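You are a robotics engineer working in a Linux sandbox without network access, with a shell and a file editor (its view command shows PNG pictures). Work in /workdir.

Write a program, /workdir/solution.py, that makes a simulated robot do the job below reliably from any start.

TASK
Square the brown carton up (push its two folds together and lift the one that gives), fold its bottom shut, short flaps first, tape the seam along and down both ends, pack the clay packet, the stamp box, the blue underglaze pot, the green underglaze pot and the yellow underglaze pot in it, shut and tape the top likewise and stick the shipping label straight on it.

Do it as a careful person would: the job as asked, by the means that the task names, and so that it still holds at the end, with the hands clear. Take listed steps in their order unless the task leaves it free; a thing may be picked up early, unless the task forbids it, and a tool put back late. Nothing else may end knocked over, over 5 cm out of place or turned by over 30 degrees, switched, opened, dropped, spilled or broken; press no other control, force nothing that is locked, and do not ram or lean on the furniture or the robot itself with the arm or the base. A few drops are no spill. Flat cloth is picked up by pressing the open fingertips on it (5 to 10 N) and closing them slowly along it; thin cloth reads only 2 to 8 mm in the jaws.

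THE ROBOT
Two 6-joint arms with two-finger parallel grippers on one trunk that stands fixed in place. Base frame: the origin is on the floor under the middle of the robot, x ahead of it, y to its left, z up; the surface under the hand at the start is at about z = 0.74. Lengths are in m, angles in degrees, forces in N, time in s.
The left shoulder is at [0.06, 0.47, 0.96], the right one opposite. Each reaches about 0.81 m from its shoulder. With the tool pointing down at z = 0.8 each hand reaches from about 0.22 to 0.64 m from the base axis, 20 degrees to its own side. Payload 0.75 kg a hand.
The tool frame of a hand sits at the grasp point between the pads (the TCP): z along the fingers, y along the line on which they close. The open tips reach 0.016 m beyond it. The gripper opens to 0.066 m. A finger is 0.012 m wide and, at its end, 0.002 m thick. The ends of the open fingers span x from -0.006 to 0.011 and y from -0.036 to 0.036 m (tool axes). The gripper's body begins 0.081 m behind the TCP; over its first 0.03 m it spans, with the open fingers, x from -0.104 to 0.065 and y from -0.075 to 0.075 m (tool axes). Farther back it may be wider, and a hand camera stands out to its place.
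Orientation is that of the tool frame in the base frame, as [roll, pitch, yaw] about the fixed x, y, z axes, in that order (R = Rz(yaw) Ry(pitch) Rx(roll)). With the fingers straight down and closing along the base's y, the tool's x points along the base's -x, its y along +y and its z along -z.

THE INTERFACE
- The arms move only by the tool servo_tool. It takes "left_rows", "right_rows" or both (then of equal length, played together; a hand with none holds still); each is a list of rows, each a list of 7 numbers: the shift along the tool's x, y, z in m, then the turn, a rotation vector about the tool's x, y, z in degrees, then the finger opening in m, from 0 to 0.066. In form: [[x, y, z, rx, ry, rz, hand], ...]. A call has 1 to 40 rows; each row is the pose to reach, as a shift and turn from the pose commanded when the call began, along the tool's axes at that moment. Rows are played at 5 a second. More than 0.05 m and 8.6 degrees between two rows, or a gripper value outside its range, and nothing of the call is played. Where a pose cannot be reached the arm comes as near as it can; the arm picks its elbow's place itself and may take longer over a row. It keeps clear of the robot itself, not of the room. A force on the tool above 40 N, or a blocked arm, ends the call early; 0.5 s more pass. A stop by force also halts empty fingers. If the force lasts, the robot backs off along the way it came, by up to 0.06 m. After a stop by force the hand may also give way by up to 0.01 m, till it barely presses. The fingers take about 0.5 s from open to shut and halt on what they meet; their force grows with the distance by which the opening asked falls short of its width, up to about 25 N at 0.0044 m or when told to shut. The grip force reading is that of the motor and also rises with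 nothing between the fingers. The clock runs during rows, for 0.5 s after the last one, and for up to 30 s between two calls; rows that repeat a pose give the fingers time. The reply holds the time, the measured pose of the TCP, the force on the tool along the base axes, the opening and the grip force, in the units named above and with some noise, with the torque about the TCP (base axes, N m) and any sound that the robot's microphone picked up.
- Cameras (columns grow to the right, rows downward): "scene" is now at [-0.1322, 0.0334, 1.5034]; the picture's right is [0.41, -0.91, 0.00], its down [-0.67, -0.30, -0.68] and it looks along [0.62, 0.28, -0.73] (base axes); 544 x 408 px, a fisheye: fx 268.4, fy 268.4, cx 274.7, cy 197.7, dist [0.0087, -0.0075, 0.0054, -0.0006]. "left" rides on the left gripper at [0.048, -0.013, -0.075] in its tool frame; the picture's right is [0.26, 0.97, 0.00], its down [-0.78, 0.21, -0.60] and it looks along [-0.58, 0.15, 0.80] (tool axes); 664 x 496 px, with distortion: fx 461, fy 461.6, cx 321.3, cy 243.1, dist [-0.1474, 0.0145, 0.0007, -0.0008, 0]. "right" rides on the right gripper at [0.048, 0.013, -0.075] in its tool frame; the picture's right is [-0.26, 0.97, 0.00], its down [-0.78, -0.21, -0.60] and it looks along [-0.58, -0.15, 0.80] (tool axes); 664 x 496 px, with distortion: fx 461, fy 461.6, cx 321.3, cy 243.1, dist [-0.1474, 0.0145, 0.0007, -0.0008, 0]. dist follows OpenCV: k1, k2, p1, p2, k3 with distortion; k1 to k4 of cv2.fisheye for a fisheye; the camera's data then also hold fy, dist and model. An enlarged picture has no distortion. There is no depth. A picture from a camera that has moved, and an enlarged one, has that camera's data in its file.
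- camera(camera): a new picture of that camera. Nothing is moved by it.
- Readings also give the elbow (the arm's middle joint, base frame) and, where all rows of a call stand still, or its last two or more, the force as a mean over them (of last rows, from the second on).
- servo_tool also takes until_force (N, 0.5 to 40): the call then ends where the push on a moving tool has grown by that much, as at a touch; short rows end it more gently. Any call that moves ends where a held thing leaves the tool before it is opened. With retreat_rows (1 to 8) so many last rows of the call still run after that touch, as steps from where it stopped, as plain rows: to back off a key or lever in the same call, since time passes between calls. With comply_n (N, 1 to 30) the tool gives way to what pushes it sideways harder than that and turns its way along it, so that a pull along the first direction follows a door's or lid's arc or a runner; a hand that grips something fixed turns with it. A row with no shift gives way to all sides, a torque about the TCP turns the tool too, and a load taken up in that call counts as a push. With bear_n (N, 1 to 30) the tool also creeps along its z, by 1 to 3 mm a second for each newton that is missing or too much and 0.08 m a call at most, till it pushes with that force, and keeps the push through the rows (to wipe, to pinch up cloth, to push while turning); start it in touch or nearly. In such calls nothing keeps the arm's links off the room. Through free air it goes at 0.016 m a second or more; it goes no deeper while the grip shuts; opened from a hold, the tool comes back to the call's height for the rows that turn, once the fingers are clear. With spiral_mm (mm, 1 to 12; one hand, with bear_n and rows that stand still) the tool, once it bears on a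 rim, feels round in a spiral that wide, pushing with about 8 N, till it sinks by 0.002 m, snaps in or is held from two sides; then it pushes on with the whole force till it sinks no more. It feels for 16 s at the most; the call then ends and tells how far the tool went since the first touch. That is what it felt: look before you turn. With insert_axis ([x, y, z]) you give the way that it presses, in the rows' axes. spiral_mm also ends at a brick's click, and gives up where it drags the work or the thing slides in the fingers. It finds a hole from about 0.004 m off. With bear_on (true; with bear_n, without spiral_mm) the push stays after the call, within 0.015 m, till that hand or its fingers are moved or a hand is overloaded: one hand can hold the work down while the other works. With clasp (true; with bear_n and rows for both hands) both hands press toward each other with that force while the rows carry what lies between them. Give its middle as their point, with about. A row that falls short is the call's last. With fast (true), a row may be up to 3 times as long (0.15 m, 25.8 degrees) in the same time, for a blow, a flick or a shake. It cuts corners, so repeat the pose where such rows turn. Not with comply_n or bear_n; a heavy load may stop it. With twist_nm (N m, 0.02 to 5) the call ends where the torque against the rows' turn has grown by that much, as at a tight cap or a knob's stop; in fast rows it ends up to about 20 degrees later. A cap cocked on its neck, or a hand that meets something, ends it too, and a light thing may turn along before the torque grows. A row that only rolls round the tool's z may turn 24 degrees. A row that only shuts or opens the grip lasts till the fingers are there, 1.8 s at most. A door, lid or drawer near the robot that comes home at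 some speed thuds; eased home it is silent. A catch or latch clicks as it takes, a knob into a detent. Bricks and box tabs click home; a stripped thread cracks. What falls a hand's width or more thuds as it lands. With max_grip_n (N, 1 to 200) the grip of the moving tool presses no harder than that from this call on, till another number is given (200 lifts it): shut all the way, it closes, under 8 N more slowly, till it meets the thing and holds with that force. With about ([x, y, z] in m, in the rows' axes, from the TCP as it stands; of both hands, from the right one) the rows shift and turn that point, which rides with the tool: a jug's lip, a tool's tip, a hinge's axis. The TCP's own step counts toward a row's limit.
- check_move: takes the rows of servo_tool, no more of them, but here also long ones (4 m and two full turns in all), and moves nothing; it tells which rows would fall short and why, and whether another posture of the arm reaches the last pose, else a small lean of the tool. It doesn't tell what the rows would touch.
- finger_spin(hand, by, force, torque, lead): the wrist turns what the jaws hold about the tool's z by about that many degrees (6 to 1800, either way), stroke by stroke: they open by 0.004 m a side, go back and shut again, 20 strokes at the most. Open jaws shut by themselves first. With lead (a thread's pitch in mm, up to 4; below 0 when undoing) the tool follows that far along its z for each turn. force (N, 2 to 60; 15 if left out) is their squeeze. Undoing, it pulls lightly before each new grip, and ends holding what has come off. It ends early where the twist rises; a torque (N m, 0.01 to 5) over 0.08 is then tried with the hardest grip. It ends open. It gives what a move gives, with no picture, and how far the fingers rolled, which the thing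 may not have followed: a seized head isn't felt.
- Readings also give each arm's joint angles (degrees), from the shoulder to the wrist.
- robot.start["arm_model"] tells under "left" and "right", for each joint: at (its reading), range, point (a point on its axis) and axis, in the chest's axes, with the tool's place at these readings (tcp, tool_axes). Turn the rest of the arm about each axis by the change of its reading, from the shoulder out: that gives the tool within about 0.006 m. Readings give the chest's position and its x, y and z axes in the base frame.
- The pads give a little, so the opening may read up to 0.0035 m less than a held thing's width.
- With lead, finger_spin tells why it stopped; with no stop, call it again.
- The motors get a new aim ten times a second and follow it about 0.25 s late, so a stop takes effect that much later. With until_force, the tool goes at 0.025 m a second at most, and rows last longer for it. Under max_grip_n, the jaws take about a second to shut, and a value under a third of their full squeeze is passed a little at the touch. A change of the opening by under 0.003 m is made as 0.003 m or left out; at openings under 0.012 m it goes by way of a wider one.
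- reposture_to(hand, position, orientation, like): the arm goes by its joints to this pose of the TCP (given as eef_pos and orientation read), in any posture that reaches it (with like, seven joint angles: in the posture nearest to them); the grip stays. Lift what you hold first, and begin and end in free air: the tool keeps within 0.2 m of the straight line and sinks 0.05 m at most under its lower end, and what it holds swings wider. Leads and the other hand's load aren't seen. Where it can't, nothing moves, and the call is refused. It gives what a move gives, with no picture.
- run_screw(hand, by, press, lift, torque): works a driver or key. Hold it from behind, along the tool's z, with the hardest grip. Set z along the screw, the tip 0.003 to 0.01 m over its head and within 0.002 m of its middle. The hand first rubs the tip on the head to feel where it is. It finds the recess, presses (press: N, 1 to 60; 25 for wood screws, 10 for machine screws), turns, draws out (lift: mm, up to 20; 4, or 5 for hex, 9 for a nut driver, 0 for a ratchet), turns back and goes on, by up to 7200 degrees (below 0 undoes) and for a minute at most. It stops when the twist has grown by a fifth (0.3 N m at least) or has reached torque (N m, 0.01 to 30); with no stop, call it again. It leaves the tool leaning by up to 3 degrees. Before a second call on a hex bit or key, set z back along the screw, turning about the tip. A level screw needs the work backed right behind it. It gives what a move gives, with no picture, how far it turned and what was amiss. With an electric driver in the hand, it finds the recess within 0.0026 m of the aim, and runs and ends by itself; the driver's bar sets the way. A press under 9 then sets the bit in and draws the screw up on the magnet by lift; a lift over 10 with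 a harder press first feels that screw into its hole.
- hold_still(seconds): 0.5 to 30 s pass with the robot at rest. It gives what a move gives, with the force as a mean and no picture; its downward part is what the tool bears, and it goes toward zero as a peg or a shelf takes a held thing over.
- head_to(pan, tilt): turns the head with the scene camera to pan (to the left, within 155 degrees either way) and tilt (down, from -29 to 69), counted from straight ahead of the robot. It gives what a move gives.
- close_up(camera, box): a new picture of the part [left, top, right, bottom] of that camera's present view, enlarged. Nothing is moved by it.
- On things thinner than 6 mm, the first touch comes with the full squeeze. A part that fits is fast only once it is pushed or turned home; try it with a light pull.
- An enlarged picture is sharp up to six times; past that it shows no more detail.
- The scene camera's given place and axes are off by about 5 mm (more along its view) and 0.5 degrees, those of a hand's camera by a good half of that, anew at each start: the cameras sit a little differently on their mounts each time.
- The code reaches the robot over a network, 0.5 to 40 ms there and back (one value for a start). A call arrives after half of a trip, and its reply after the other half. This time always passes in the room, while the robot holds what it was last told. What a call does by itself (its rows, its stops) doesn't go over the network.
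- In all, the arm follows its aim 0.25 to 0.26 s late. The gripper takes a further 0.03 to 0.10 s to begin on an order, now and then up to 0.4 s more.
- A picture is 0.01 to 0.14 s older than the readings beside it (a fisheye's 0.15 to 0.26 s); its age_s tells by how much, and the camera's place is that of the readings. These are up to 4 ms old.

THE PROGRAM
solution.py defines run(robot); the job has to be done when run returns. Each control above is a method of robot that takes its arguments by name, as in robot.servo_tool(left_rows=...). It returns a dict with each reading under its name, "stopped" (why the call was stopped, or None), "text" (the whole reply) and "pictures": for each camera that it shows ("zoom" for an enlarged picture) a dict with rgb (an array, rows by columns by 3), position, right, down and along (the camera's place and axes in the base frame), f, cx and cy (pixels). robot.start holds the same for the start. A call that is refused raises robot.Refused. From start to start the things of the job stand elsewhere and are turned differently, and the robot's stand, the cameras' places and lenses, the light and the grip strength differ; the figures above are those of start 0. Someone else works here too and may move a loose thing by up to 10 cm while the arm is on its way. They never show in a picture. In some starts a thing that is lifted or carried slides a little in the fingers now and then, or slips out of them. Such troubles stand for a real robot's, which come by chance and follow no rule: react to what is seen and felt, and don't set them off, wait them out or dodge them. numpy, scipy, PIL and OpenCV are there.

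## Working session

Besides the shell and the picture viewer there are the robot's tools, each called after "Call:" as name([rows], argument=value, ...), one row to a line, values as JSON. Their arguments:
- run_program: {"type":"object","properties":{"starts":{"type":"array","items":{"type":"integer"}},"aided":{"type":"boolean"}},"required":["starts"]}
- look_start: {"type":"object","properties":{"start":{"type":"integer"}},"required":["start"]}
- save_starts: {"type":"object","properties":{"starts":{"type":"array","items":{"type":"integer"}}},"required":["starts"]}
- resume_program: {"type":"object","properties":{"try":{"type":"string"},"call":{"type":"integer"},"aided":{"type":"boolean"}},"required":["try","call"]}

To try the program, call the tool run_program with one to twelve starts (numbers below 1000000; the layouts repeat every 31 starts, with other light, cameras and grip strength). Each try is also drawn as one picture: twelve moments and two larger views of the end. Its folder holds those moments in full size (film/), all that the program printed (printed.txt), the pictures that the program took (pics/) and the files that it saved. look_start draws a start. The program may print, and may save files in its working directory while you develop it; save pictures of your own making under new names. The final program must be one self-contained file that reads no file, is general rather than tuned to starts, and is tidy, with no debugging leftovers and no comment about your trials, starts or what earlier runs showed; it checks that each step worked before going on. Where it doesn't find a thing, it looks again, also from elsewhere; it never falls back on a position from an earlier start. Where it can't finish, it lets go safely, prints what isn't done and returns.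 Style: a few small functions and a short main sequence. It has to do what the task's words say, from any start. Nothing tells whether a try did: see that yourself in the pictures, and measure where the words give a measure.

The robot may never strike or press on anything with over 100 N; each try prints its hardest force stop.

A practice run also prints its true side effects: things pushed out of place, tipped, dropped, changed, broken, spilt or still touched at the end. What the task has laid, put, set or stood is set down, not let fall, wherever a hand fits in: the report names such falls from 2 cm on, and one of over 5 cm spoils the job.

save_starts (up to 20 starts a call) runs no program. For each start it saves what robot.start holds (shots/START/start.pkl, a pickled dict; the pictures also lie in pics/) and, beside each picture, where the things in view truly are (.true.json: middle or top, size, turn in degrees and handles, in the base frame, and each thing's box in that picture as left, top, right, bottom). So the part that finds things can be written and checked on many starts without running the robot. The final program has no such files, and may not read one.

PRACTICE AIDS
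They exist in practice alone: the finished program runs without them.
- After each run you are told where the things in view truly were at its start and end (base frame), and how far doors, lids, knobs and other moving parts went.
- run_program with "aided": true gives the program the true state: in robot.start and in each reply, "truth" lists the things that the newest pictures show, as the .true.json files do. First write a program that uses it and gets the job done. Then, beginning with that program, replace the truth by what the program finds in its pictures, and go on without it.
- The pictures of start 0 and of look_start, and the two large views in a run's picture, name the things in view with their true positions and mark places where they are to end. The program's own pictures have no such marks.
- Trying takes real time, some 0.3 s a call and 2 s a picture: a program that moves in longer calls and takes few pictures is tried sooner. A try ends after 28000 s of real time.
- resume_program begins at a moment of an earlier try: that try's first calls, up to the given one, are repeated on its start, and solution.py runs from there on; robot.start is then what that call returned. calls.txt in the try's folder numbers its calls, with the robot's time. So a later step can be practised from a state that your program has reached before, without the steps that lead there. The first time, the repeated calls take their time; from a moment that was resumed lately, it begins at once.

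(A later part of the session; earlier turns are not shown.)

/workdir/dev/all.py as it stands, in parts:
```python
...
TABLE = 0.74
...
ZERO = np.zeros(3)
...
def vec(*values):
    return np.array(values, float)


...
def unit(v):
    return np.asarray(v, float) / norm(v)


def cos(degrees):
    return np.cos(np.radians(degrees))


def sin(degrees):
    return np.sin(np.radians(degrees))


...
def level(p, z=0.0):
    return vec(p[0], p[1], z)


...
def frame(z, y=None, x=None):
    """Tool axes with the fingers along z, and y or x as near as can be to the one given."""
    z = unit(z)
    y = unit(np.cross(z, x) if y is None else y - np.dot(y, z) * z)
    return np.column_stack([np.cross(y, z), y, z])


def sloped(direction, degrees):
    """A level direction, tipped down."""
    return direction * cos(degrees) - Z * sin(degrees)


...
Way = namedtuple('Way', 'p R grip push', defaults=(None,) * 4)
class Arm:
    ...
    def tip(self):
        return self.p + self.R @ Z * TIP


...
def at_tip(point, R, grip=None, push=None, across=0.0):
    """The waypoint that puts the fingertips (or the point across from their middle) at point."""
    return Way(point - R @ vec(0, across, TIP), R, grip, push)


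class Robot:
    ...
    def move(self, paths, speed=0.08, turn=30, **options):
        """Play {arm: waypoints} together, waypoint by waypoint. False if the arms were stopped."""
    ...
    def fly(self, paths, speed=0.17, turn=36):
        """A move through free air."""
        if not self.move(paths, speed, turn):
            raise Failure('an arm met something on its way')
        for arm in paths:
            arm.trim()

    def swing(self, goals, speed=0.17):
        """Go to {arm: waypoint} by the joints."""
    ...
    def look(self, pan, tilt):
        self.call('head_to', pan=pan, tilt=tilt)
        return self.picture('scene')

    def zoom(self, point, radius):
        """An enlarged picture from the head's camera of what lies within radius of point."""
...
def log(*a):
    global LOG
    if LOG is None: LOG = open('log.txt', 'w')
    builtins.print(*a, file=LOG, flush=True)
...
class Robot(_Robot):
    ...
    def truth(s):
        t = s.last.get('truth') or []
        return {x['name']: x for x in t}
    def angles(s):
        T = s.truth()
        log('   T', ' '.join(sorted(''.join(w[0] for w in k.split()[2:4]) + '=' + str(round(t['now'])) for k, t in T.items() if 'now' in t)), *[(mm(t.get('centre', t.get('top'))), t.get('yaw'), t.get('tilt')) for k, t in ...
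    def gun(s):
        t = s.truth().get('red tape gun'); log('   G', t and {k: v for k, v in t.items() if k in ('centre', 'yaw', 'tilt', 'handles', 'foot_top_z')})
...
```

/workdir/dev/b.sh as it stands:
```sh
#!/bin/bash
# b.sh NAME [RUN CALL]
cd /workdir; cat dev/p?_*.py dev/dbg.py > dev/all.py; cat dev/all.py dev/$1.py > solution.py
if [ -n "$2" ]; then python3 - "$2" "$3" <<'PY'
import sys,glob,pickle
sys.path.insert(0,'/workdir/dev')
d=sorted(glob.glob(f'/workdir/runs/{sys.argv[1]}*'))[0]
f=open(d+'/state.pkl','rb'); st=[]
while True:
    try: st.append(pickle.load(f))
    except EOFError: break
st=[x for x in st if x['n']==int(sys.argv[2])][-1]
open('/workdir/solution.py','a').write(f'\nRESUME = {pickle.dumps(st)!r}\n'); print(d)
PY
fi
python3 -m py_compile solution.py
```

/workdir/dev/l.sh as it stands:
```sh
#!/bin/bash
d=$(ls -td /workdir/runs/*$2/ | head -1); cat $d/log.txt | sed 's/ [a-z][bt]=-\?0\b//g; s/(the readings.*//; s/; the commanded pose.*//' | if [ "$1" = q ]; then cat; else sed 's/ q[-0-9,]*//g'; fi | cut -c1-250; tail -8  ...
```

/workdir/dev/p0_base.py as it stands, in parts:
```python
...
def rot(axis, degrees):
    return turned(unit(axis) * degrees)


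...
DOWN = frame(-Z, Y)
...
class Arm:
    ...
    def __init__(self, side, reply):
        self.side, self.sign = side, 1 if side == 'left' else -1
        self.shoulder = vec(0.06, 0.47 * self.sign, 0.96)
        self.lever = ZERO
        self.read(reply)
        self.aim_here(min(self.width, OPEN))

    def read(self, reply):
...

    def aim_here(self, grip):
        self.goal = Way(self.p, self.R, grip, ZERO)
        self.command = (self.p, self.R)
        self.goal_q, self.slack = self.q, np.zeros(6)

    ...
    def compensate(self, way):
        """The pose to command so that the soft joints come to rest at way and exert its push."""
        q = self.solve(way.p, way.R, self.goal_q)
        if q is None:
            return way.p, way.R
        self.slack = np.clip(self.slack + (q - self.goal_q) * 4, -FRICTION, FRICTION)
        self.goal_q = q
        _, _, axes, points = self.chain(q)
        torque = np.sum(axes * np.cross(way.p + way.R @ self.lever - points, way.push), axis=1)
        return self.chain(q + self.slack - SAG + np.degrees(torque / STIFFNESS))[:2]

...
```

View /workdir/tmp/m.png

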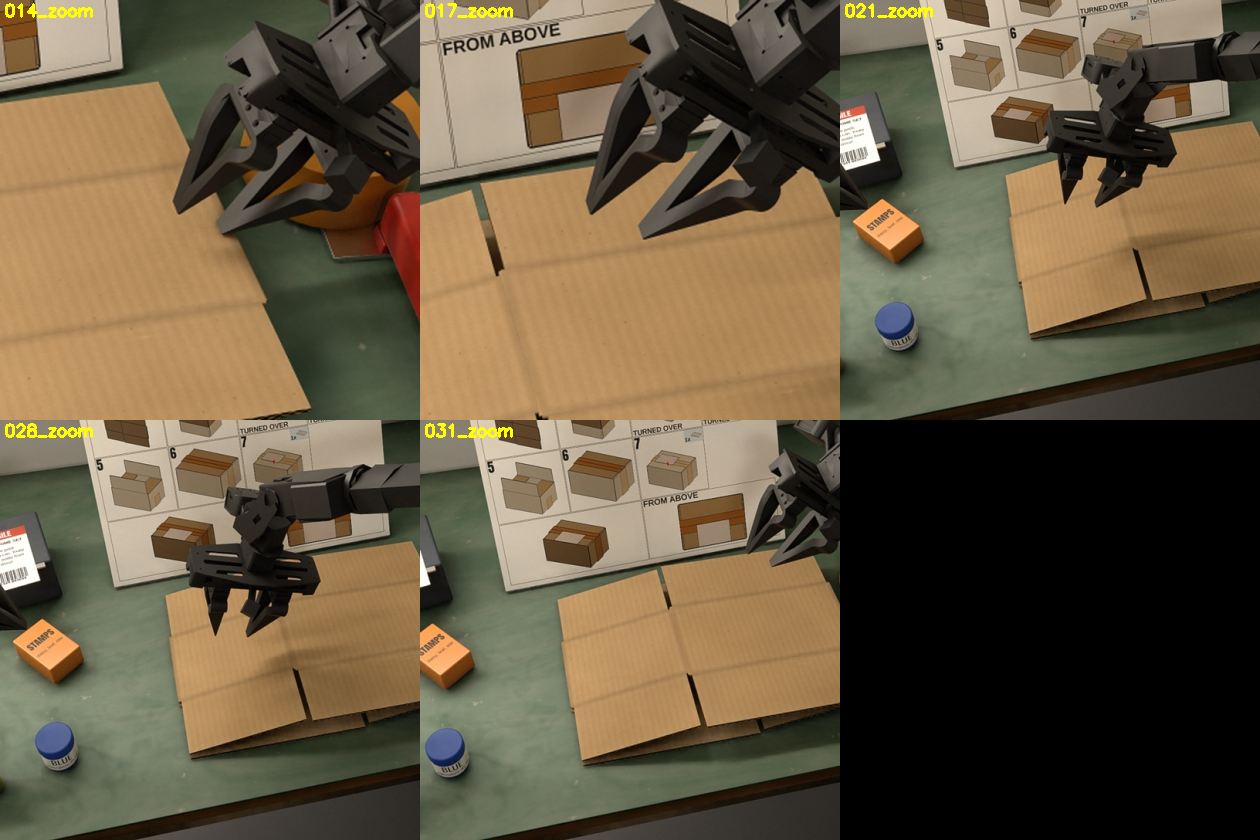

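```bash
cd /workdir; cat > dev/e2.py <<'EOF'
def main(b):
    L,R=b.arms; b.look(-12,48); u=-Y; b.quiet=True
    C0=vec(.429,-.042,TABLE); A=C0-u*.113; C=C0+u*.263
    FL=lambda e:frame(sloped(u,e),x=-X); RR=frame(sloped(-u,52),x=-Z)
    tl=lambda p,e=65,push=ZERO:at_tip(p,FL(e),0,push)
    tr=lambda p,push=ZERO:at_tip(p-RR@X*.008,RR,.04,push)
    b.swing({L:tl(A-u*.02+Z*.12),R:tr(C+u*.02+Z*.12)})
    b.fly({L:tl(A-u*.018+Z*.025),R:tr(C+u*.025+Z*.025)},.1)
    b.move({L:tl(A-u*.018+Z*.003,push=-Z*4),R:tr(C+u*.025+Z*.005,-Z*3)},.04)
    zl,zr=L.p[2],R.p[2]
    b.move({L:Way(level(tl(A).p,zl),push=-Z*4+u*9),R:Way(level(tr(C).p,zr),push=-Z*3-u*9)},.04)
    A=level(L.tip(),zl-.0145); pr=level(R.p,zr); A[0]=pr[0]=.429; b.quiet=False
    b.move({L:tl(A,push=-Z*5+u*20),R:Way(pr,push=-u*20-Z*2)},.04)
    arc=lambda th:(u*(cos(th)-1)+Z*(sin(th)-.035))*.147
    ls,rs=[],[]
    for th,F,e,s in ((12,18,65,0),(25,11,62,.015),(45,7,58,.04),(62,5,53,.075),(75,4,49,.105),(86,3,46,.125)):
        d=unit(u*.37+arc(th)); ls.append(tl(A+u*s,e,-Z*2+d*(F+2)));rs.append(Way(pr+arc(th)+u*s,push=-d*F))
    b.move({L:ls,R:rs},.05); b.angles()
    A=level(A+u*s,TABLE); pr=pr+u*s
    b.move({R:Way(pr+arc(88),push=-Z*9-u*3)}); b.angles()
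    roof=lambda th,along:A+u*(along+.147*cos(th))+Z*(.147*sin(th)+.007)
    b.move({L:[tl(A-u*.03+Z*.02,46),tl(A-u*.04+Z*.19,55),tl(roof(88,.07)+Z*.03,60)]},.12); b.angles()
    b.move({L:tl(roof(88,.07),60,-Z*10-u*2)},.04); b.angles(); b.zoom(roof(88,.11),.2)
    b.move({R:[Way(R.goal.p+u*.01+Z*.02,push=ZERO),tr(roof(88,.19)+Z*.02)]}); b.angles()
    b.move({R:tr(roof(88,.19),-Z*11-u*2)},.04); b.angles()
    b.move({L:[tl(roof(88,.07)+Z*.03,60),tl(roof(88,-.15)+Z*.1,60)]},.12); b.angles()
    for top in (135,145,155,165):
        b.move({R:[tr(roof(th,.19),-Z*F-u*F*k) for th,F,k in ((100,10,.25),(112,8,.1),(125,6,0),(135,5,0),(top,4,0))]},.07); b.angles()
        b.zoom(roof(135,.11),.24)
        b.move({R:[tr(roof(th,.19),-Z*F) for th,F in ((135,3),(125,3),(112,3),(100,3),(88,3))]},.07); b.angles()
        b.move({R:tr(roof(85,.19)+Z*.02)}); b.angles()
        th=[t['now'] for k,t in b.truth().items() if 'left wall' in k and 'now' in t][0]
        b.move({R:tr(roof(th,.19)+Z*.02)}); b.move({R:[tr(roof(th,.19),-Z*8),tr(roof(88,.19),-Z*10-u*2)]},.05); b.angles()
EOF
dev/b.sh e2
```

```text
(no output)
```

Call:
run_program(starts=[22], aided=true)

```text
start 22: the program ran to its end; ended at 66 s after 39 calls; force stops 2, the hardest at 41 N; side effects: carton back is still touched; picture: runs/021_start22/film.png
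truly, at the start (base frame, m): brown carton middle [0.429, -0.042, 0.742], turned -90.0 degrees; clay packet middle [0.393, 0.279, 0.759], turned 7.0 degrees; brown carton inside top [0.38, -0.042, 0.818], turned -90.0 degrees; stamp box middle [0.492, 0.137, 0.756], turned -51.0 degrees; blue underglaze pot middle [0.34, 0.128, 0.763], turned -78.0 degrees; green underglaze pot middle [0.501, 0.263, 0.763], turned 10.0 degrees; yellow underglaze pot middle [0.318, 0.215, 0.763], turned 116.0 degrees; shipping label middle [0.613, 0.182, 0.815], turned -79.0 degrees; brown carton left bottom flap middle [0.339, -0.007, 0.748], turned to 0.0 degrees (shut 90.0, open 0.0); brown carton front bottom flap middle [0.335, -0.042, 0.742], turned to 0.0 degrees (shut 90.0, open 0.0); label feeder middle [0.639, 0.186, 0.777], turned -79.0 degrees; brown carton left wall middle [0.429, -0.007, 0.748], turned to 2.0 degrees (shut 90.0, open 0.0); brown carton back bottom flap middle [0.335, -0.192, 0.751], turned to 0.0 degrees (shut 90.0, open 0.0); brown carton left top flap middle [0.519, -0.007, 0.748], turned to 0.0 degrees (shut 90.0, open 0.0); brown carton back wall middle [0.429, -0.192, 0.751], turned to 178.0 degrees (shut 90.0, open 0.0); middle mould piece middle [0.5, 0.579, 0.779], turned -85.0 degrees
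truly, at the end (base frame, m): brown carton middle [0.444, -0.171, 0.742], turned -93.0 degrees; clay packet middle [0.393, 0.279, 0.759], turned 7.0 degrees; brown carton inside top [0.394, -0.169, 0.818], turned -93.0 degrees; stamp box middle [0.492, 0.137, 0.756], turned -51.0 degrees; blue underglaze pot middle [0.34, 0.128, 0.763], turned -78.0 degrees; green underglaze pot middle [0.501, 0.263, 0.763], turned 10.0 degrees; yellow underglaze pot middle [0.318, 0.215, 0.763], turned 116.0 degrees; shipping label middle [0.613, 0.182, 0.815], turned -79.0 degrees; brown carton back wall middle [0.444, -0.172, 0.895], turned to 90.4 degrees (shut 90.0, open 0.0); brown carton right wall middle [0.439, -0.283, 0.819], turned to 89.6 degrees (shut 90.0, open 0.0); brown carton back bottom flap middle [0.35, -0.168, 0.895], turned to 0.1 degrees (shut 90.0, open 0.0); brown carton right bottom flap middle [0.349, -0.279, 0.818], turned to -0.0 degrees (shut 90.0, open 0.0); brown carton back top flap middle [0.537, -0.176, 0.895], turned to 0.1 degrees (shut 90.0, open 0.0); brown carton right top flap middle [0.528, -0.287, 0.818], turned to -0.0 degrees (shut 90.0, open 0.0); brown carton front bottom flap middle [0.35, -0.167, 0.742], turned to 0.7 degrees (shut 90.0, open 0.0); brown carton left wall middle [0.449, -0.06, 0.819], turned to 89.6 degrees (shut 90.0, open 0.0)
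truly, parts that move: brown carton left bottom flap turns from 90 (shut) to 0 (open) degrees: 0 at the start, 0 to 0 on the way, 0 at the end; brown carton front bottom flap turns from 90 (shut) to 0 (open) degrees: 0 at the start, 0 to 0.7 on the way, 0.7 at the end; brown carton left wall turns from 90 (shut) to 0 (open) degrees: 2 at the start, 2 to 135.1 on the way, 89.6 at the end; brown carton back bottom flap turns from 90 (shut) to 0 (open) degrees: 0 at the start, 0 to 0.1 on the way, 0.1 at the end; brown carton left top flap turns from 90 (shut) to 0 (open) degrees: 0 at the start, 0 to 0 on the way, 0 at the end; brown carton back wall turns from 90 (shut) to 0 (open) degrees: 178 at the start, 45 to 178 on the way, 90.4 at the end; brown carton back top flap turns from 90 (shut) to 0 (open) degrees: 0 at the start, 0 to 0.1 on the way, 0.1 at the end; brown carton front top flap turns from 90 (shut) to 0 (open) degrees: 0 at the start, 0 to 1.4 on the way, 0.6 at the end
```

```bash
cd /workdir; dev/l.sh; python3 dev/m.py - 3 420
```

```text
7 L p428,78,758 e-1,0,1 r1,0,-1 f-4,23,8 w0 | R p431,-305,760 e2,-1,-1 r0,0,0 f-3,-20,3 w40 |
8 L p439,-36,758 e10,6,3 r0,0,1 f-4,10,4 w0 | R p429,-294,903 e0,-1,0 r0,0,0 f-1,-3,0 w40 |
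   T bw=96 lw=84 ('437,-157,743', -93.0, 1) ('388,-156,820', -93.0, None)
9 R p429,-289,904 e0,-1,0 r0,0,0 f-3,-4,6 w40 |
   T bw=93 lw=87 ('437,-159,743', -93.0, 1) ('387,-157,820', -93.0, None)
   ! no IK left
10 L p434,-85,942 e5,36,4 r-1,0,0 f-4,8,3 w0 |
   T bw=55 ft=1 lw=125 ('436,-162,834', -99.0, 56) ('383,-221,879', -99.0, None)
   ! no IK left
11 L p437,-87,942 e8,33,34 r-3,-1,1 f-1,7,21 w0 |
   T bw=54 ft=1 lw=126 ('439,-163,835', -100.0, 57) ('384,-222,878', -100.0, None)
13 R p433,-262,931 e4,-10,0 r0,0,-1 f-6,-7,2 w40 |
   T bw=55 lw=125 rw=125 ('445,-179,818', -94.0, 44) ('391,-228,873', -94.0, None)
14 R p434,-257,931 e5,-5,20 r2,-1,-2 f-6,-12,36 w41 |
   T bw=54 lw=126 rw=126 ('448,-177,817', -97.0, 44) ('393,-224,873', -97.0, None)
   ! no IK left
   ! 15 heard: thud
15 L p430,134,1002 e1,34,-6 r-1,0,0 f5,-4,2 w0 |
   T bw=104 ft=1 rw=76 ('447,-142,742', -97.0, 0) ('397,-136,818', -97.0, None)
16 R p429,-146,866 e0,-2,-2 r0,1,-1 f-5,-4,6 w40 |
   T bw=45 fb=1 lw=135 rw=135 ('431,-172,742', -96.0, 0) ('382,-167,818', -96.0, None)
18 R p426,-249,912 e-3,3,0 r0,0,0 f3,2,4 w40 |
   T bw=87 fb=1 ft=1 rw=93 ('436,-178,742', -94.0, 0) ('386,-175,818', -94.0, None)
19 R p428,-260,929 e-1,-1,-2 r0,0,0 f1,1,-3 w40 |
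   T bw=96 ft=1 lw=84 rw=84 ('436,-178,742', -94.0, 0) ('386,-175,818', -94.0, None)
20 R p427,-264,930 e-2,-1,-1 r0,0,0 f5,1,-1 w40 |
21 R p427,-249,912 e-2,3,0 r1,0,0 f-2,-2,12 w40 |
   T bw=90 fb=1 lw=90 rw=90 ('436,-178,742', -94.0, 0) ('386,-175,818', -94.0, None)
22 R p439,-129,866 e10,-2,18 r1,-1,-1 f-6,-8,22 w40 |
   T bw=45 fb=1 lw=135 rw=135 ('440,-164,742', -95.0, 0) ('390,-160,818', -95.0, None)
24 R p426,-250,912 e-3,2,0 r0,0,0 f2,2,4 w40 |
   T bw=88 ft=1 lw=92 rw=92 ('433,-186,742', -93.0, 0) ('383,-183,818', -93.0, None)
25 R p428,-260,930 e-1,0,-1 r0,0,0 f0,0,-4 w40 |
   T bw=93 ft=1 lw=87 rw=87 ('433,-186,742', -93.0, 0) ('383,-183,818', -93.0, None)
26 R p429,-255,931 e0,-1,0 r0,0,0 f-4,-2,-1 w40 |
27 R p426,-250,912 e-3,2,0 r1,0,-1 f-1,-1,14 w40 |
   T bw=90 ft=1 lw=90 rw=90 ('433,-186,742', -93.0, 0) ('383,-183,818', -93.0, None)
28 R p448,-114,867 e19,0,40 r3,-2,-2 f-10,-12,35 w40 |
   T bw=45 fb=1 lw=135 rw=135 ('448,-156,742', -94.0, 0) ('399,-152,818', -94.0, None)
   ! 30 stopped in row 1 (right hand): the force on the tool passed its limit at 40 N 
30 R p448,-113,867 e0,0,0 r0,0,0 f1,0,2 w40 |
   T bw=45 fb=1 lw=135 rw=135 ('449,-155,742', -94.0, 0) ('399,-151,818', -94.0, None)
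31 R p429,-260,933 e0,-1,2 r0,0,0 f5,1,-1 w40 |
   T bw=90 fb=1 lw=90 rw=90 ('446,-168,742', -94.0, 0) ('396,-164,818', -94.0, None)
32 R p429,-247,935 e0,0,3 r0,0,0 f-3,-1,1 w40 |
33 R p424,-249,912 e-5,3,0 r0,0,0 f4,0,8 w40 |
   T bw=90 fb=1 lw=90 rw=90 ('446,-168,742', -94.0, 0) ('396,-164,818', -94.0, None)
   ! 34 stopped in row 17 (right hand): the force on the tool passed its limit at 41 N 
34 R p449,-106,867 e0,0,0 r0,0,0 f4,2,1 w40 |
   T bw=45 fb=1 lw=135 rw=135 ('464,-131,742', -95.0, 0) ('415,-126,818', -95.0, None)
36 R p425,-255,912 e-4,-3,1 r0,0,0 f3,1,1 w40 |
   T bw=91 fb=1 lw=89 rw=89 ('444,-171,742', -93.0, 0) ('394,-169,818', -93.0, None)
37 R p427,-264,933 e-2,-4,2 r0,0,0 f0,1,-2 w40 |
   T bw=91 fb=1 lw=89 rw=89 ('444,-171,742', -93.0, 0) ('394,-169,818', -93.0, None)
38 R p427,-254,935 e-2,-4,4 r0,0,0 f-4,-1,0 w40 |
39 R p424,-254,912 e-6,-1,1 r1,1,0 f1,0,9 w40 |
   T bw=90 fb=1 lw=90 rw=90 ('444,-171,742', -93.0, 0) ('394,-169,818', -93.0, None)
/workdir/runs/021_start22 6
```

View /workdir/tmp/m.png

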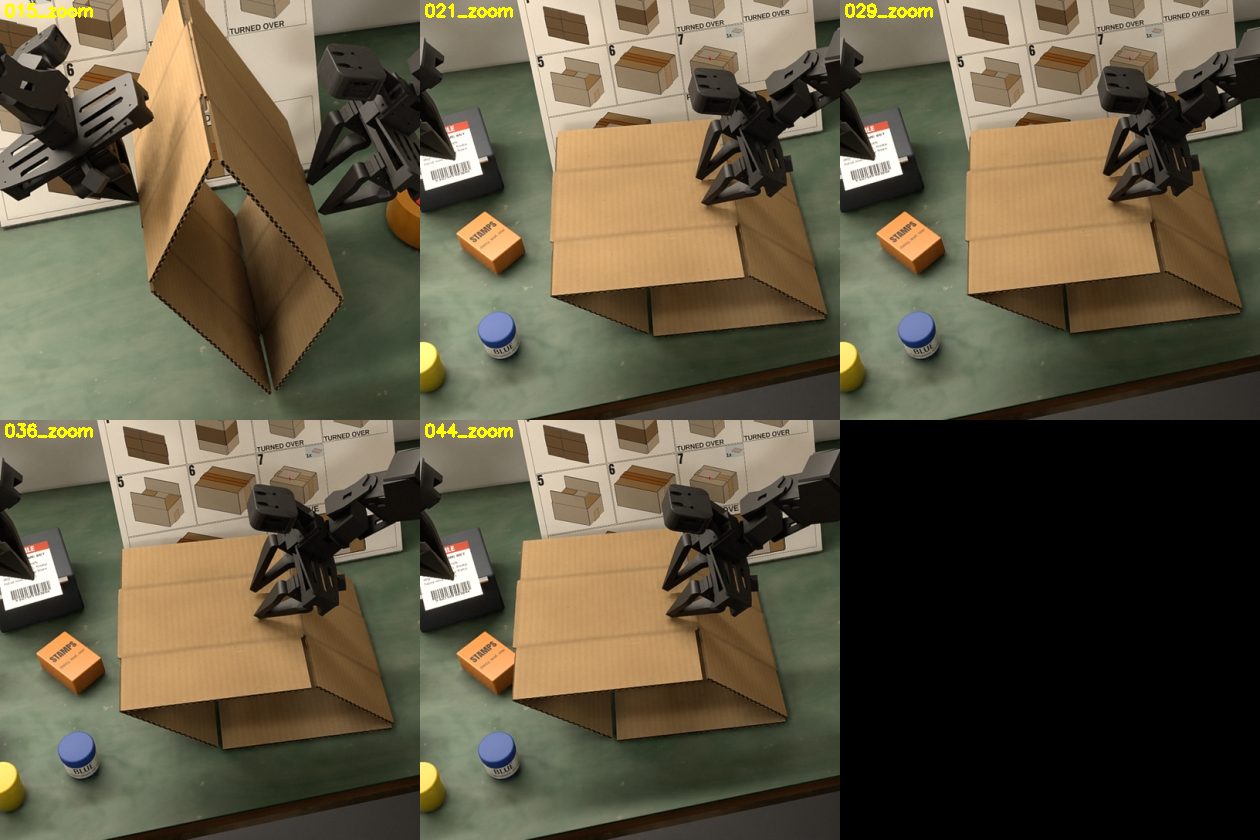

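```bash
cd /workdir
ls dev/old; ls runs/01[1-7]*/pics/*.png | grep -v 000_ | tr '\n' ' '; cat dev/old/lib.py | grep -n "def gunpose" -A14
```

```text
e1.py
e2.py
e3.py
e4.py
e5.py
e6.py
lib.py
runs/011_start22/pics/002_scene.png runs/011_start22/pics/005_scene.png runs/011_start22/pics/006_zoom.png runs/011_start22/pics/007_zoom.png runs/011_start22/pics/008_zoom.png runs/011_start22/pics/010_right.png runs/011_start22/pics/012_right.png runs/012_start22/pics/002_scene.png runs/012_start22/pics/006_right.png runs/012_start22/pics/010_right.png runs/012_start22/pics/013_right.png runs/012_start22/pics/014_zoom.png runs/012_start22/pics/018_right.png runs/012_start22/pics/019_zoom.png runs/012_start22/pics/026_zoom.png runs/012_start22/pics/032_zoom.png runs/012_start22/pics/033_right.png runs/013_start22/pics/002_scene.png runs/013_start22/pics/007_right.png runs/013_start22/pics/010_right.png runs/013_start22/pics/013_zoom.png runs/013_start22/pics/017_zoom.png runs/013_start22/pics/024_zoom.png runs/013_start22/pics/030_zoom.png runs/014_start16/pics/003_left.png runs/014_start16/pics/006_left.png runs/014_start16/pics/009_left.png runs/014_start16/pics/013_left.png runs/014_start16/pics/017_left.png runs/014_start16/pics/020_left.png runs/014_start16/pics/023_left.png runs/014_start16/pics/026_left.png runs/014_start16/pics/030_left.png runs/014_start16/pics/034_left.png runs/014_start16/pics/036_left.png runs/014_start16/pics/039_left.png runs/014_start16/pics/043_left.png runs/014_start16/pics/046_left.png runs/014_start16/pics/050_left.png runs/014_start16/pics/054_left.png runs/014_start16/pics/056_left.png runs/014_start16/pics/059_left.png runs/014_start16/pics/061_left.png runs/014_start16/pics/064_left.png runs/014_start16/pics/066_left.png runs/014_start16/pics/069_left.png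 runs/014_start16/pics/073_left.png runs/014_start16/pics/077_left.png runs/014_start16/pics/079_left.png runs/014_start16/pics/082_left.png runs/014_start16/pics/084_left.png runs/014_start16/pics/088_left.png runs/014_start16/pics/090_left.png runs/014_start16/pics/093_left.png runs/014_start22/pics/003_left.png runs/014_start22/pics/008_left.png runs/014_start22/pics/011_left.png runs/014_start22/pics/014_left.png runs/014_start22/pics/018_left.png runs/014_start22/pics/021_left.png runs/014_start22/pics/024_left.png runs/014_start22/pics/029_left.png runs/014_start22/pics/033_left.png runs/014_start22/pics/036_left.png runs/014_start22/pics/039_left.png runs/014_start22/pics/042_left.png runs/014_start22/pics/045_left.png runs/014_start22/pics/047_left.png runs/014_start22/pics/050_left.png runs/014_start22/pics/054_left.png runs/014_start22/pics/058_left.png runs/014_start22/pics/062_left.png runs/014_start22/pics/065_left.png runs/014_start22/pics/067_left.png runs/014_start22/pics/070_left.png runs/014_start22/pics/072_left.png runs/014_start22/pics/075_left.png runs/014_start22/pics/079_left.png runs/014_start22/pics/082_left.png runs/014_start22/pics/085_left.png runs/014_start22/pics/087_left.png runs/014_start22/pics/091_left.png runs/014_start22/pics/093_left.png runs/014_start22/pics/096_left.png runs/015_start22/pics/002_scene.png runs/015_start22/pics/007_zoom.png runs/015_start22/pics/008_zoom.png runs/015_start22/pics/012_zoom.png runs/015_start22/pics/013_zoom.png runs/015_start22/pics/016_zoom.png runs/015_start22/pics/020_zoom.png runs/015_start22/pics/022_zoom.png runs/015_start22/pics/023_zoom.png runs/016_start22/pics/002_scene.png runs/017_start22/pics/002_scene.png 170:def gunpose(r, t, n, al, Tg):
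171-    """tool pose that puts the roller's centre at r; Tg = (tcp, tool axes) in the gun's frame"""
172-    c, s = np.cos(np.radians(al)), np.sin(np.radians(al))
173-    gx = -(c * t + s * n); gy = -s * t + c * n; G = np.column_stack([gx, gy, np.cross(gx, gy)])
174-    return r + G @ (Tg[0] - ROLLER), G @ Tg[1]
```

```bash
cd /workdir; python3 - <<'EOF'
import cv2,numpy as np
fs=['runs/011_start22/pics/006_zoom.png','runs/011_start22/pics/012_right.png','runs/013_start22/pics/013_zoom.png','runs/013_start22/pics/017_zoom.png','runs/013_start22/pics/024_zoom.png','runs/012_start22/pics/018_right.png']
ims=[]
for f in fs:
    i=cv2.imread(f); k=460/max(i.shape[:2]); i=cv2.resize(i,None,fx=k,fy=k); ims.append(np.pad(i,((0,460-i.shape[0]),(0,460-i.shape[1]),(0,0))))
cv2.imwrite('tmp/m.png',np.vstack([np.hstack(ims[:3]),np.hstack(ims[3:])]))
EOF
cat runs/013_start22/solution.py | tail -32
```

```text
    builtins.print(*a, file=LOG, flush=True)
def topview(pic, c, half, z, res=0.0005):
    n = int(2 * half / res); g = (np.arange(n) - n / 2 + .5) * res
    P = np.stack(np.broadcast_arrays(c[0] - g[:, None], c[1] - g[None, :], z), -1)
    u = project(pic, P.reshape(-1, 3)).reshape(n, n, 2).astype(np.float32)
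    return cv2.remap(pic['rgb'], u[..., 0], u[..., 1], cv2.INTER_CUBIC)
def loadpic(f):
    p = json.load(open(f[:-4] + '.json')); p['rgb'] = cv2.imread(f)[..., ::-1].copy()
    for k in ('position', 'right', 'down', 'along'): p[k] = np.array(p[k])
    return p
ROLLER = vec(.235, -.033, 0)
def gunpose(r, t, n, al, Tg):
    """tool pose that puts the roller's centre at r; Tg = (tcp, tool axes) in the gun's frame"""
    c, s = np.cos(np.radians(al)), np.sin(np.radians(al))
    gx = -(c * t + s * n); gy = -s * t + c * n; G = np.column_stack([gx, gy, np.cross(gx, gy)])
    return r + G @ (Tg[0] - ROLLER), G @ Tg[1]
def run(robot):
    b=Bot(robot); b.head(-15,48)
    b.rep(b.L,vec(.3,.47,1.05),DOWN)
    H=vec(.363,-.481,.769); G=rot(Z,-7); Tg=(vec(.04,0,-.004),rot(Y,-38)@DOWN)
    p=H+G@Tg[0]; R=G@Tg[1]
    b.rep(b.R,p+Z*.25,G@DOWN); b.move(R=(p+Z*.06,R,.066)); b.pic('right')
    b.move(R=(p+Z*.004,),v=.08); b.move(R=[(None,None,0)]*4); print(b.R.ff); b.pic('right')
    b.move(R=(p+Z*.08,),v=.05); b.zoom(p+X*.08,.2); print(b.truth().get('red tape gun'))
    b.move(R=(p+Z*.2+Y*.1,)); 
    r=vec(.53,-.17,.752+.012)
    P,RR=gunpose(r+Z*.1,-X,Z,60,Tg); print(P,ik('right',P,RR))
    b.move(R=(P,RR)); b.zoom(r+Z*.2,.25); print(b.truth().get('red tape gun'))
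    for z in (.03,.015,.005,-.005,-.015): b.move(R=gunpose(r+Z*z,-X,Z,60,Tg),v=.04)
    b.zoom(r+Z*.03,.09)
    for x in (.02,.05,.09,.13): b.move(R=gunpose(r-X*x-Z*.015,-X,Z,60,Tg),v=.04)
    b.zoom(r+Z*.03-X*.06,.15); print(b.truth().get('red tape gun'))
```

View /workdir/tmp/m.png

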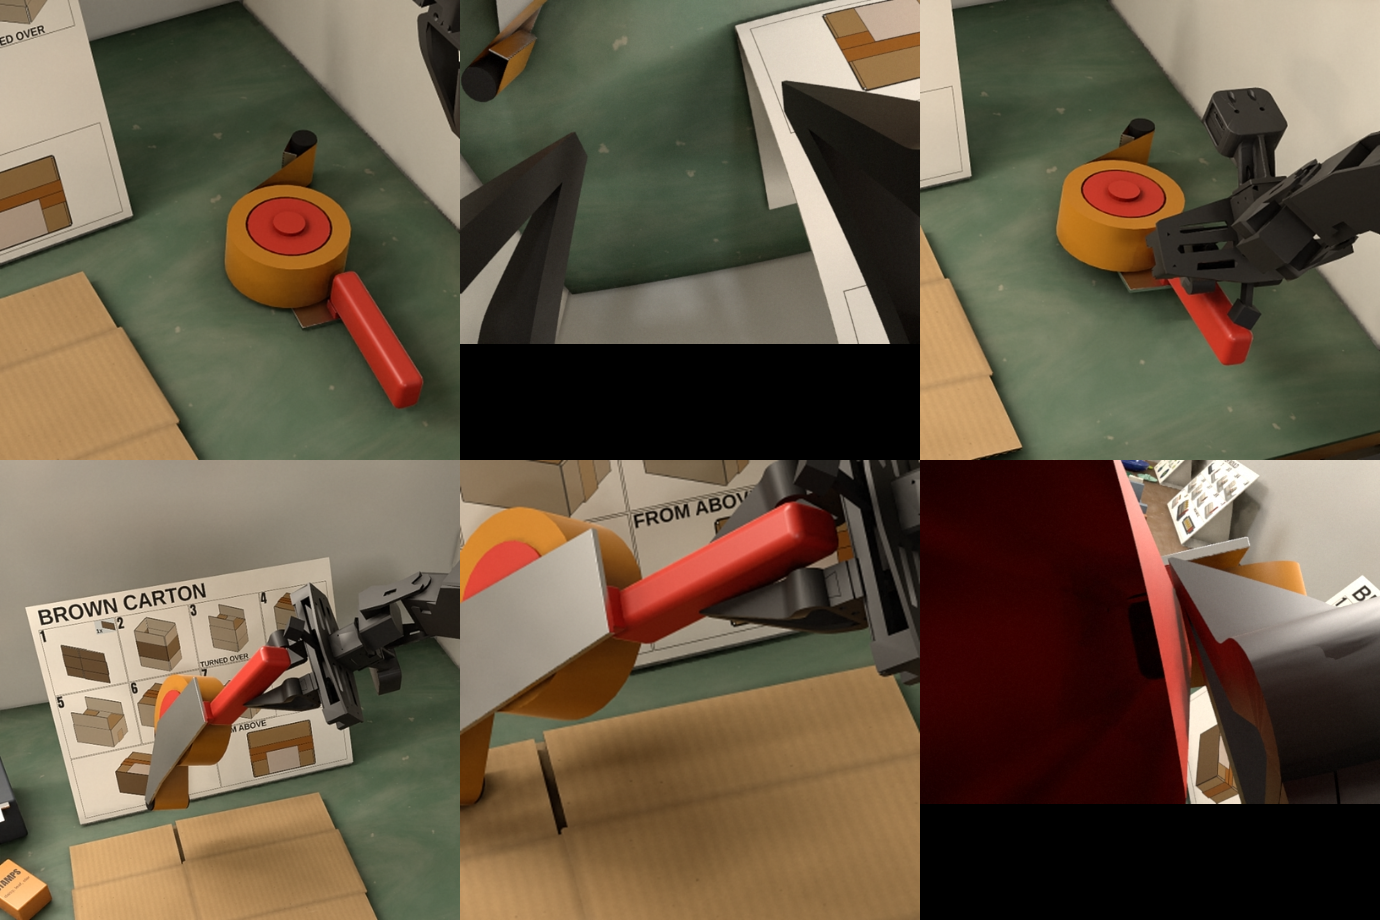

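```bash
cd /workdir; cut -c1-230 runs/013_start22/log.txt | head -40; cat runs/013_start22/printed.txt | cut -c1-300 | head; tail -14 runs/012_start22/solution.py | cut -c1-200
```

```text
3 rep L p302,469,1047 e2,-1,-3 r0,1,0 f3,-1,2 w65.9 q0,-22,114,0,88,0 | 
4 rep R p403,-484,1007 e1,2,-8 r0,2,0 f5,0,1 w65.9 q-2,-1,101,0,81,5 | 
5 R p401,-489,848 e-2,-3,23 r1,5,0 f1,1,1 w65.9 q-1,0,145,-51,4,56 |
7 R p398,-485,793 e-5,0,24 r1,5,0 f1,-1,2 w65.9 q-1,12,147,-164,12,169 |
8 R p397,-485,792 e-6,0,23 r1,5,0 f-1,0,5 w22.0 q0,12,147,-163,12,169 |
30.7
10 R p390,-485,822 e-13,1,-23 r1,7,1 f1,0,-4 w21.9 q-1,4,146,-114,3,119 |
{'name': 'red tape gun', 'centre': [0.452, -0.474, 0.792], 'size': [0.307, 0.125, 0.058], 'yaw': -7.0, 'tilt': 9, 'foot_top_z': [0.739, 0.846], 'handles': [[0.358, -0.481, 0.806]]}
12 R p403,-392,938 e1,-6,-27 r-1,8,0 f1,0,-8 w21.7 q21,-10,132,-27,35,47 |
[ 0.4611 -0.166   1.0494] [array([ 23.3537,   5.1048, 103.8699,  62.6754,  42.6068,  60.5171]), array([  23.3537,    5.1048,  103.8699, -117.3246,  -42.6068, -119.4829])]
13 R p471,-174,1019 e10,-8,-30 r-2,6,0 f-6,-3,-5 w21.7 q21,10,102,61,47,64 |
{'name': 'red tape gun', 'centre': [0.519, -0.13, 0.972], 'size': [0.307, 0.125, 0.058], 'yaw': 48.0, 'tilt': 113, 'foot_top_z': [0.809, 1.135], 'handles': [[0.468, -0.169, 1.041]]}
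15 R p470,-172,958 e9,-6,-22 r-1,6,0 f0,0,-2 w21.7 q22,15,108,73,42,48 |
16 R p471,-171,953 e10,-5,-12 r1,5,-1 f1,-2,4 w21.7 q22,16,109,77,41,44 |
17 R p471,-170,944 e10,-4,-10 r1,5,-1 f1,0,5 w21.9 q22,16,110,79,41,41 |
18 R p470,-171,932 e9,-5,-12 r1,5,-1 f0,0,3 w21.9 q22,18,111,81,40,38 |
19 R p468,-171,922 e7,-5,-13 r1,5,-1 f1,0,4 w21.9 q22,19,111,83,40,36 |
21 R p448,-170,912 e7,-4,-22 r0,7,-1 f5,1,-2 w21.7 q23,17,116,86,39,34 |
22 R p417,-170,914 e6,-4,-20 r0,7,-1 f6,2,-3 w21.7 q25,13,122,89,37,31 |
23 R p376,-171,916 e5,-5,-18 r-1,7,0 f5,2,-5 w21.7 q28,7,129,93,35,28 |
24 R p336,-172,919 e5,-6,-15 r-1,7,0 f5,2,-6 w21.7 q32,2,137,99,32,25 |
{'name': 'red tape gun', 'centre': [0.378, -0.11, 0.882], 'size': [0.307, 0.125, 0.058], 'yaw': 66.0, 'tilt': 131, 'foot_top_z': [0.741, 1.024], 'handles': [[0.333, -0.175, 0.935]]}
    b.rep(b.L,vec(.3,.47,1.05),DOWN)
    H=vec(.363,-.481,.769); G=rot(Z,-7); Tg=(vec(.035,0,-.005),DOWN)
    p=H+G@Tg[0]; R=G@DOWN
    b.rep(b.R,p+Z*.2,R); b.move(R=(p+Z*.06,R,.066)); b.pic('right')
    b.move(R=(p+Z*.004,),v=.08); b.move(R=[(None,None,0)]*4); print(b.R.ff); b.pic('right')
    b.move(R=(p+Z*.05,),v=.05); b.call('hold_still',seconds=1); print(b.R); b.pic('right'); b.zoom(p+X*.08,.2); print(b.truth().get('red tape gun'))
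    b.move(R=(p+Z*.25+Y*.1,)); 
    r=vec(.53,-.17,.752+.012)
    P,RR=gunpose(r+Z*.1,-X,Z,60,Tg); print(P,ik('right',P,RR))
    b.move(R=(P,RR)); b.pic('right'); b.zoom(r+Z*.2,.25); print(b.truth().get('red tape gun'))
    for z in (.03,.015,.005,-.005,-.015): b.move(R=gunpose(r+Z*z,-X,Z,60,Tg),v=.04)
    b.zoom(r+Z*.03,.09)
    for x in (.02,.05,.09,.13): b.move(R=gunpose(r-X*x-Z*.015,-X,Z,60,Tg),v=.04)
    b.zoom(r+Z*.03-X*.06,.15); b.pic('right')
```

```bash
cd /workdir; python3 - <<'EOF'
s=open('dev/p0_base.py').read()
s=s.replace("        self.lever = ZERO\n","        self.hold(0, ZERO, ZERO)\n")
s=s.replace("    def aim_here(self, grip):","""    def hold(self, weight, middle, lever):
        \"\"\"The weight in the hand, its middle and the point that pushes (tool axes).\"\"\"
        self.weight, self.middle, self.lever = weight, middle, lever

    def aim_here(self, grip):""")
s=s.replace("""        torque = np.sum(axes * np.cross(way.p + way.R @ self.lever - points, way.push), axis=1)
""","""        torque = sum(np.sum(axes * np.cross(way.p + way.R @ at - points, force), axis=1)
                     for at, force in ((self.lever, way.push), (self.middle, Z * self.weight)))
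""")
open('dev/p0_base.py','w').write(s)
EOF
cat > dev/e3.py <<'EOF'
ROLLER=vec(.235,-.033,0)
def gunway(r,t,n,al,Tg,push=ZERO):
    gx=-(cos(al)*t+sin(al)*n); gy=-sin(al)*t+cos(al)*n; G=np.column_stack([gx,gy,np.cross(gx,gy)])
    return Way(r+G@(Tg[0]-ROLLER),G@Tg[1],0,push)
def main(b):
    L,R=b.arms; b.look(-12,48)
    RL=frame(sloped(-Y,65),x=-X)
    H=vec(.363,-.481,.769); G=rot(Z,-7); p=H+G@vec(.04,0,-.004); R0=G@DOWN
    b.swing({L:at_tip(vec(.43,.04,.85),RL,0),R:Way(p+Z*.15,R0,.05)})
    b.move({L:at_tip(vec(.43,.04,.75),RL,0,-Z*10)})
    b.fly({R:Way(p+Z*.04)}); b.fly({R:Way(p)},.06); b.move({R:[Way(grip=0)]*4})
    Tg=(vec(.04,0,-.004),rot(Y,-42)@DOWN)
    R.hold(4.5,Tg[1].T@(vec(.11,.01,0)-Tg[0]),Tg[1].T@(ROLLER-Tg[0]))
    for z in (.05,.1,.15,.2): b.move({R:Way(p+Z*z)},.06); b.zoom(p+Z*z+X*.05,.2); b.gun()
    r=vec(.52,-.2,.752+.012); g=lambda r,al,F=0:gunway(r,-X,Z,al,Tg,-Z*F)
    b.fly({R:[Way(p+Z*.25+Y*.08),g(r+Z*.08,70)]}); b.zoom(r+Z*.18,.2); b.gun()
    b.move({R:g(r+Z*.01,70)},.05); b.move({R:g(r,70,6)},.03); b.zoom(r+Z*.03,.09); b.gun()
    b.move({R:g(r-X*.06,70,6)},.04); b.zoom(r-X*.03,.09)
    b.move({R:g(r-X*.15,70,6)},.04); b.zoom(r-X*.07,.14); b.gun()
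    for al in (100,125,140,150,158):
        b.move({R:g(r-X*.15,al,4)}); b.zoom(r-X*.13,.1)
    b.move({R:g(r-X*.17+Z*.05,150)},.04); b.zoom(r-X*.07,.14); b.gun(); log(b.last['text'][-1500:])
EOF
dev/b.sh e3
```

```text
(no output)
```

Call:
run_program(starts=[22], aided=true)

```text
start 22: the program ran to its end; ended at 39 s after 36 calls; force stops 0; side effects: carton left is still touched; tape gun is still touched; picture: runs/022_start22/film.png
truly, at the start (base frame, m): brown carton middle [0.429, -0.042, 0.742], turned -90.0 degrees; clay packet middle [0.393, 0.279, 0.759], turned 7.0 degrees; brown carton inside top [0.38, -0.042, 0.818], turned -90.0 degrees; stamp box middle [0.492, 0.137, 0.756], turned -51.0 degrees; blue underglaze pot middle [0.34, 0.128, 0.763], turned -78.0 degrees; green underglaze pot middle [0.501, 0.263, 0.763], turned 10.0 degrees; yellow underglaze pot middle [0.318, 0.215, 0.763], turned 116.0 degrees; shipping label middle [0.613, 0.182, 0.815], turned -79.0 degrees; brown carton left bottom flap middle [0.339, -0.007, 0.748], turned to 0.0 degrees (shut 90.0, open 0.0); brown carton front bottom flap middle [0.335, -0.042, 0.742], turned to 0.0 degrees (shut 90.0, open 0.0); label feeder middle [0.639, 0.186, 0.777], turned -79.0 degrees; brown carton left wall middle [0.429, -0.007, 0.748], turned to 2.0 degrees (shut 90.0, open 0.0); brown carton back bottom flap middle [0.335, -0.192, 0.751], turned to 0.0 degrees (shut 90.0, open 0.0); brown carton left top flap middle [0.519, -0.007, 0.748], turned to 0.0 degrees (shut 90.0, open 0.0); brown carton back wall middle [0.429, -0.192, 0.751], turned to 178.0 degrees (shut 90.0, open 0.0); middle mould piece middle [0.5, 0.579, 0.779], turned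 -85.0 degrees
truly, at the end (base frame, m): brown carton middle [0.434, -0.049, 0.742], turned -91.0 degrees; clay packet middle [0.393, 0.279, 0.759], turned 7.0 degrees; brown carton inside top [0.384, -0.049, 0.818], turned -91.0 degrees; stamp box middle [0.492, 0.137, 0.756], turned -51.0 degrees; blue underglaze pot middle [0.34, 0.128, 0.763], turned -78.0 degrees; green underglaze pot middle [0.501, 0.263, 0.763], turned 10.0 degrees; yellow underglaze pot middle [0.318, 0.215, 0.763], turned 116.0 degrees; shipping label middle [0.613, 0.182, 0.815], turned -79.0 degrees; brown carton left wall middle [0.434, -0.014, 0.748], turned to 2.0 degrees (shut 90.0, open 0.0); red tape gun middle [0.466, -0.206, 0.855], turned -175.0 degrees; brown carton left bottom flap middle [0.344, -0.013, 0.748], turned to 0.0 degrees (shut 90.0, open 0.0); brown carton left top flap middle [0.524, -0.015, 0.748], turned to 0.0 degrees (shut 90.0, open 0.0); brown carton front bottom flap middle [0.34, -0.048, 0.742], turned to 0.1 degrees (shut 90.0, open 0.0); brown carton front top flap middle [0.528, -0.05, 0.742], turned to 0.1 degrees (shut 90.0, open 0.0); brown carton back top flap middle [0.526, -0.2, 0.751], turned to 0.4 degrees (shut 90.0, open 0.0); brown carton back wall middle [0.432, -0.199, 0.751], turned to 178.0 degrees (shut 90.0, open 0.0)
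truly, parts that move: brown carton left bottom flap turns from 90 (shut) to 0 (open) degrees: 0 at the start, 0 to 0 on the way, 0 at the end; brown carton front bottom flap turns from 90 (shut) to 0 (open) degrees: 0 at the start, 0 to 0.1 on the way, 0.1 at the end; brown carton left wall turns from 90 (shut) to 0 (open) degrees: 2 at the start, 2 to 2 on the way, 2 at the end; brown carton back bottom flap turns from 90 (shut) to 0 (open) degrees: 0 at the start, 0 to 0 on the way, 0 at the end; brown carton left top flap turns from 90 (shut) to 0 (open) degrees: 0 at the start, 0 to 0 on the way, 0 at the end; brown carton back wall turns from 90 (shut) to 0 (open) degrees: 178 at the start, 178 to 178 on the way, 178 at the end; brown carton front top flap turns from 90 (shut) to 0 (open) degrees: 0 at the start, 0 to 0.1 on the way, 0.1 at the end; brown carton back top flap turns from 90 (shut) to 0 (open) degrees: 0 at the start, 0 to 0.6 on the way, 0.4 at the end
```

```bash
cd /workdir; dev/l.sh q | head -48; python3 dev/m.py - 4 360
```

```text
3 L p431,47,866 e1,1,1 r0,0,0 f-5,5,1 w0 q42,37,76,23,52,30 | R p401,-484,913 e-1,2,-2 r1,0,0 f6,0,-1 w50 q-3,4,115,1,62,3 |
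4 L p426,49,764 e-4,2,0 r0,1,0 f-7,9,21 w0 q42,46,80,29,41,23 |
5 R p403,-487,806 e0,-1,0 r0,0,0 f1,-1,2 w50 q-3,17,122,0,42,4 |
6 R p403,-485,765 e0,1,0 r0,0,0 f0,0,2 w50 q-3,23,122,0,34,4 |
7 R p403,-485,764 e0,1,-1 r0,0,0 f0,0,4 w22 q-3,23,122,0,34,4 |
8 R p404,-486,814 e1,0,-1 r0,0,0 f0,0,-7 w22 q-3,16,121,0,44,4 |
   G {'centre': [0.46, -0.476, 0.805], 'yaw': -7.0, 'tilt': 14, 'foot_top_z': [0.738, 0.873], 'handles': [[0.368, -0.482, 0.828]]}
10 R p402,-486,864 e0,0,-1 r0,0,0 f1,0,-7 w22 q-3,9,118,0,53,4 |
   G {'centre': [0.457, -0.474, 0.84], 'yaw': -6.0, 'tilt': 30, 'foot_top_z': [0.736, 0.943], 'handles': [[0.374, -0.483, 0.886]]}
12 R p402,-485,913 e-1,0,-2 r0,0,0 f1,0,-7 w22 q-2,4,115,0,62,4 |
   G {'centre': [0.454, -0.473, 0.883], 'yaw': -5.0, 'tilt': 36, 'foot_top_z': [0.767, 0.999], 'handles': [[0.377, -0.483, 0.937]]}
14 R p402,-485,963 e-1,1,-2 r0,0,0 f0,1,-7 w22 q-2,0,109,0,71,4 |
   G {'centre': [0.454, -0.472, 0.933], 'yaw': -5.0, 'tilt': 36, 'foot_top_z': [0.817, 1.049], 'handles': [[0.376, -0.483, 0.987]]}
16 R p484,-193,1038 e0,3,-1 r-1,-1,1 f1,0,-1 w22 q19,10,95,52,53,74 |
   G {'centre': [0.525, -0.206, 0.997], 'yaw': -9.0, 'tilt': 87, 'foot_top_z': [0.83, 1.164], 'handles': [[0.473, -0.2, 1.077]]}
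18 R p483,-192,970 e-1,4,1 r0,0,0 f1,1,-2 w22 q19,15,103,61,46,61 |
19 R p482,-193,958 e-2,3,-1 r0,0,0 f0,-1,6 w22 q19,16,104,64,45,58 |
   G {'centre': [0.523, -0.208, 0.914], 'yaw': -10.0, 'tilt': 88, 'foot_top_z': [0.748, 1.081], 'handles': [[0.473, -0.201, 0.995]]}
21 R p425,-195,959 e1,1,0 r0,0,-1 f5,2,2 w22 q22,7,117,68,41,55 |
23 R p334,-195,959 e0,1,0 r0,0,-1 f4,1,0 w22 q29,-7,134,74,34,53 |
   G {'centre': [0.374, -0.21, 0.915], 'yaw': -11.0, 'tilt': 88, 'foot_top_z': [0.748, 1.082], 'handles': [[0.325, -0.202, 0.996]]}
25 R p436,-194,953 e0,2,3 r1,0,0 f-3,0,2 w22 q18,19,100,56,65,86 |
27 R p507,-194,905 e-2,2,1 r1,0,0 f-7,0,3 w22 q14,47,65,55,89,108 |
   ! no IK right
29 R p545,-193,884 e5,3,20 r3,-1,-1 f-2,-1,15 w22 q12,68,32,62,104,128 |
   ! no IK right
31 R p546,-193,884 e-10,3,51 r3,-10,-1 f-3,-2,16 w22 q12,69,31,62,104,128 |
   ! no IK right
33 R p546,-193,883 e-18,3,77 r3,-18,-2 f4,0,16 w22 q12,68,32,63,104,128 |
   ! no IK right
35 R p490,-198,904 e-45,-2,22 r-1,-15,-1 f8,2,-7 w22 q13,48,66,56,94,115 |
   G {'centre': [0.466, -0.206, 0.855], 'yaw': -175.0, 'tilt': 87, 'foot_top_z': [0.699, 1.011], 'handles': [[0.517, -0.2, 0.935]]}
6.74 times; it has an f, cx and cy of its own
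/workdir/runs/022_start22 16
```

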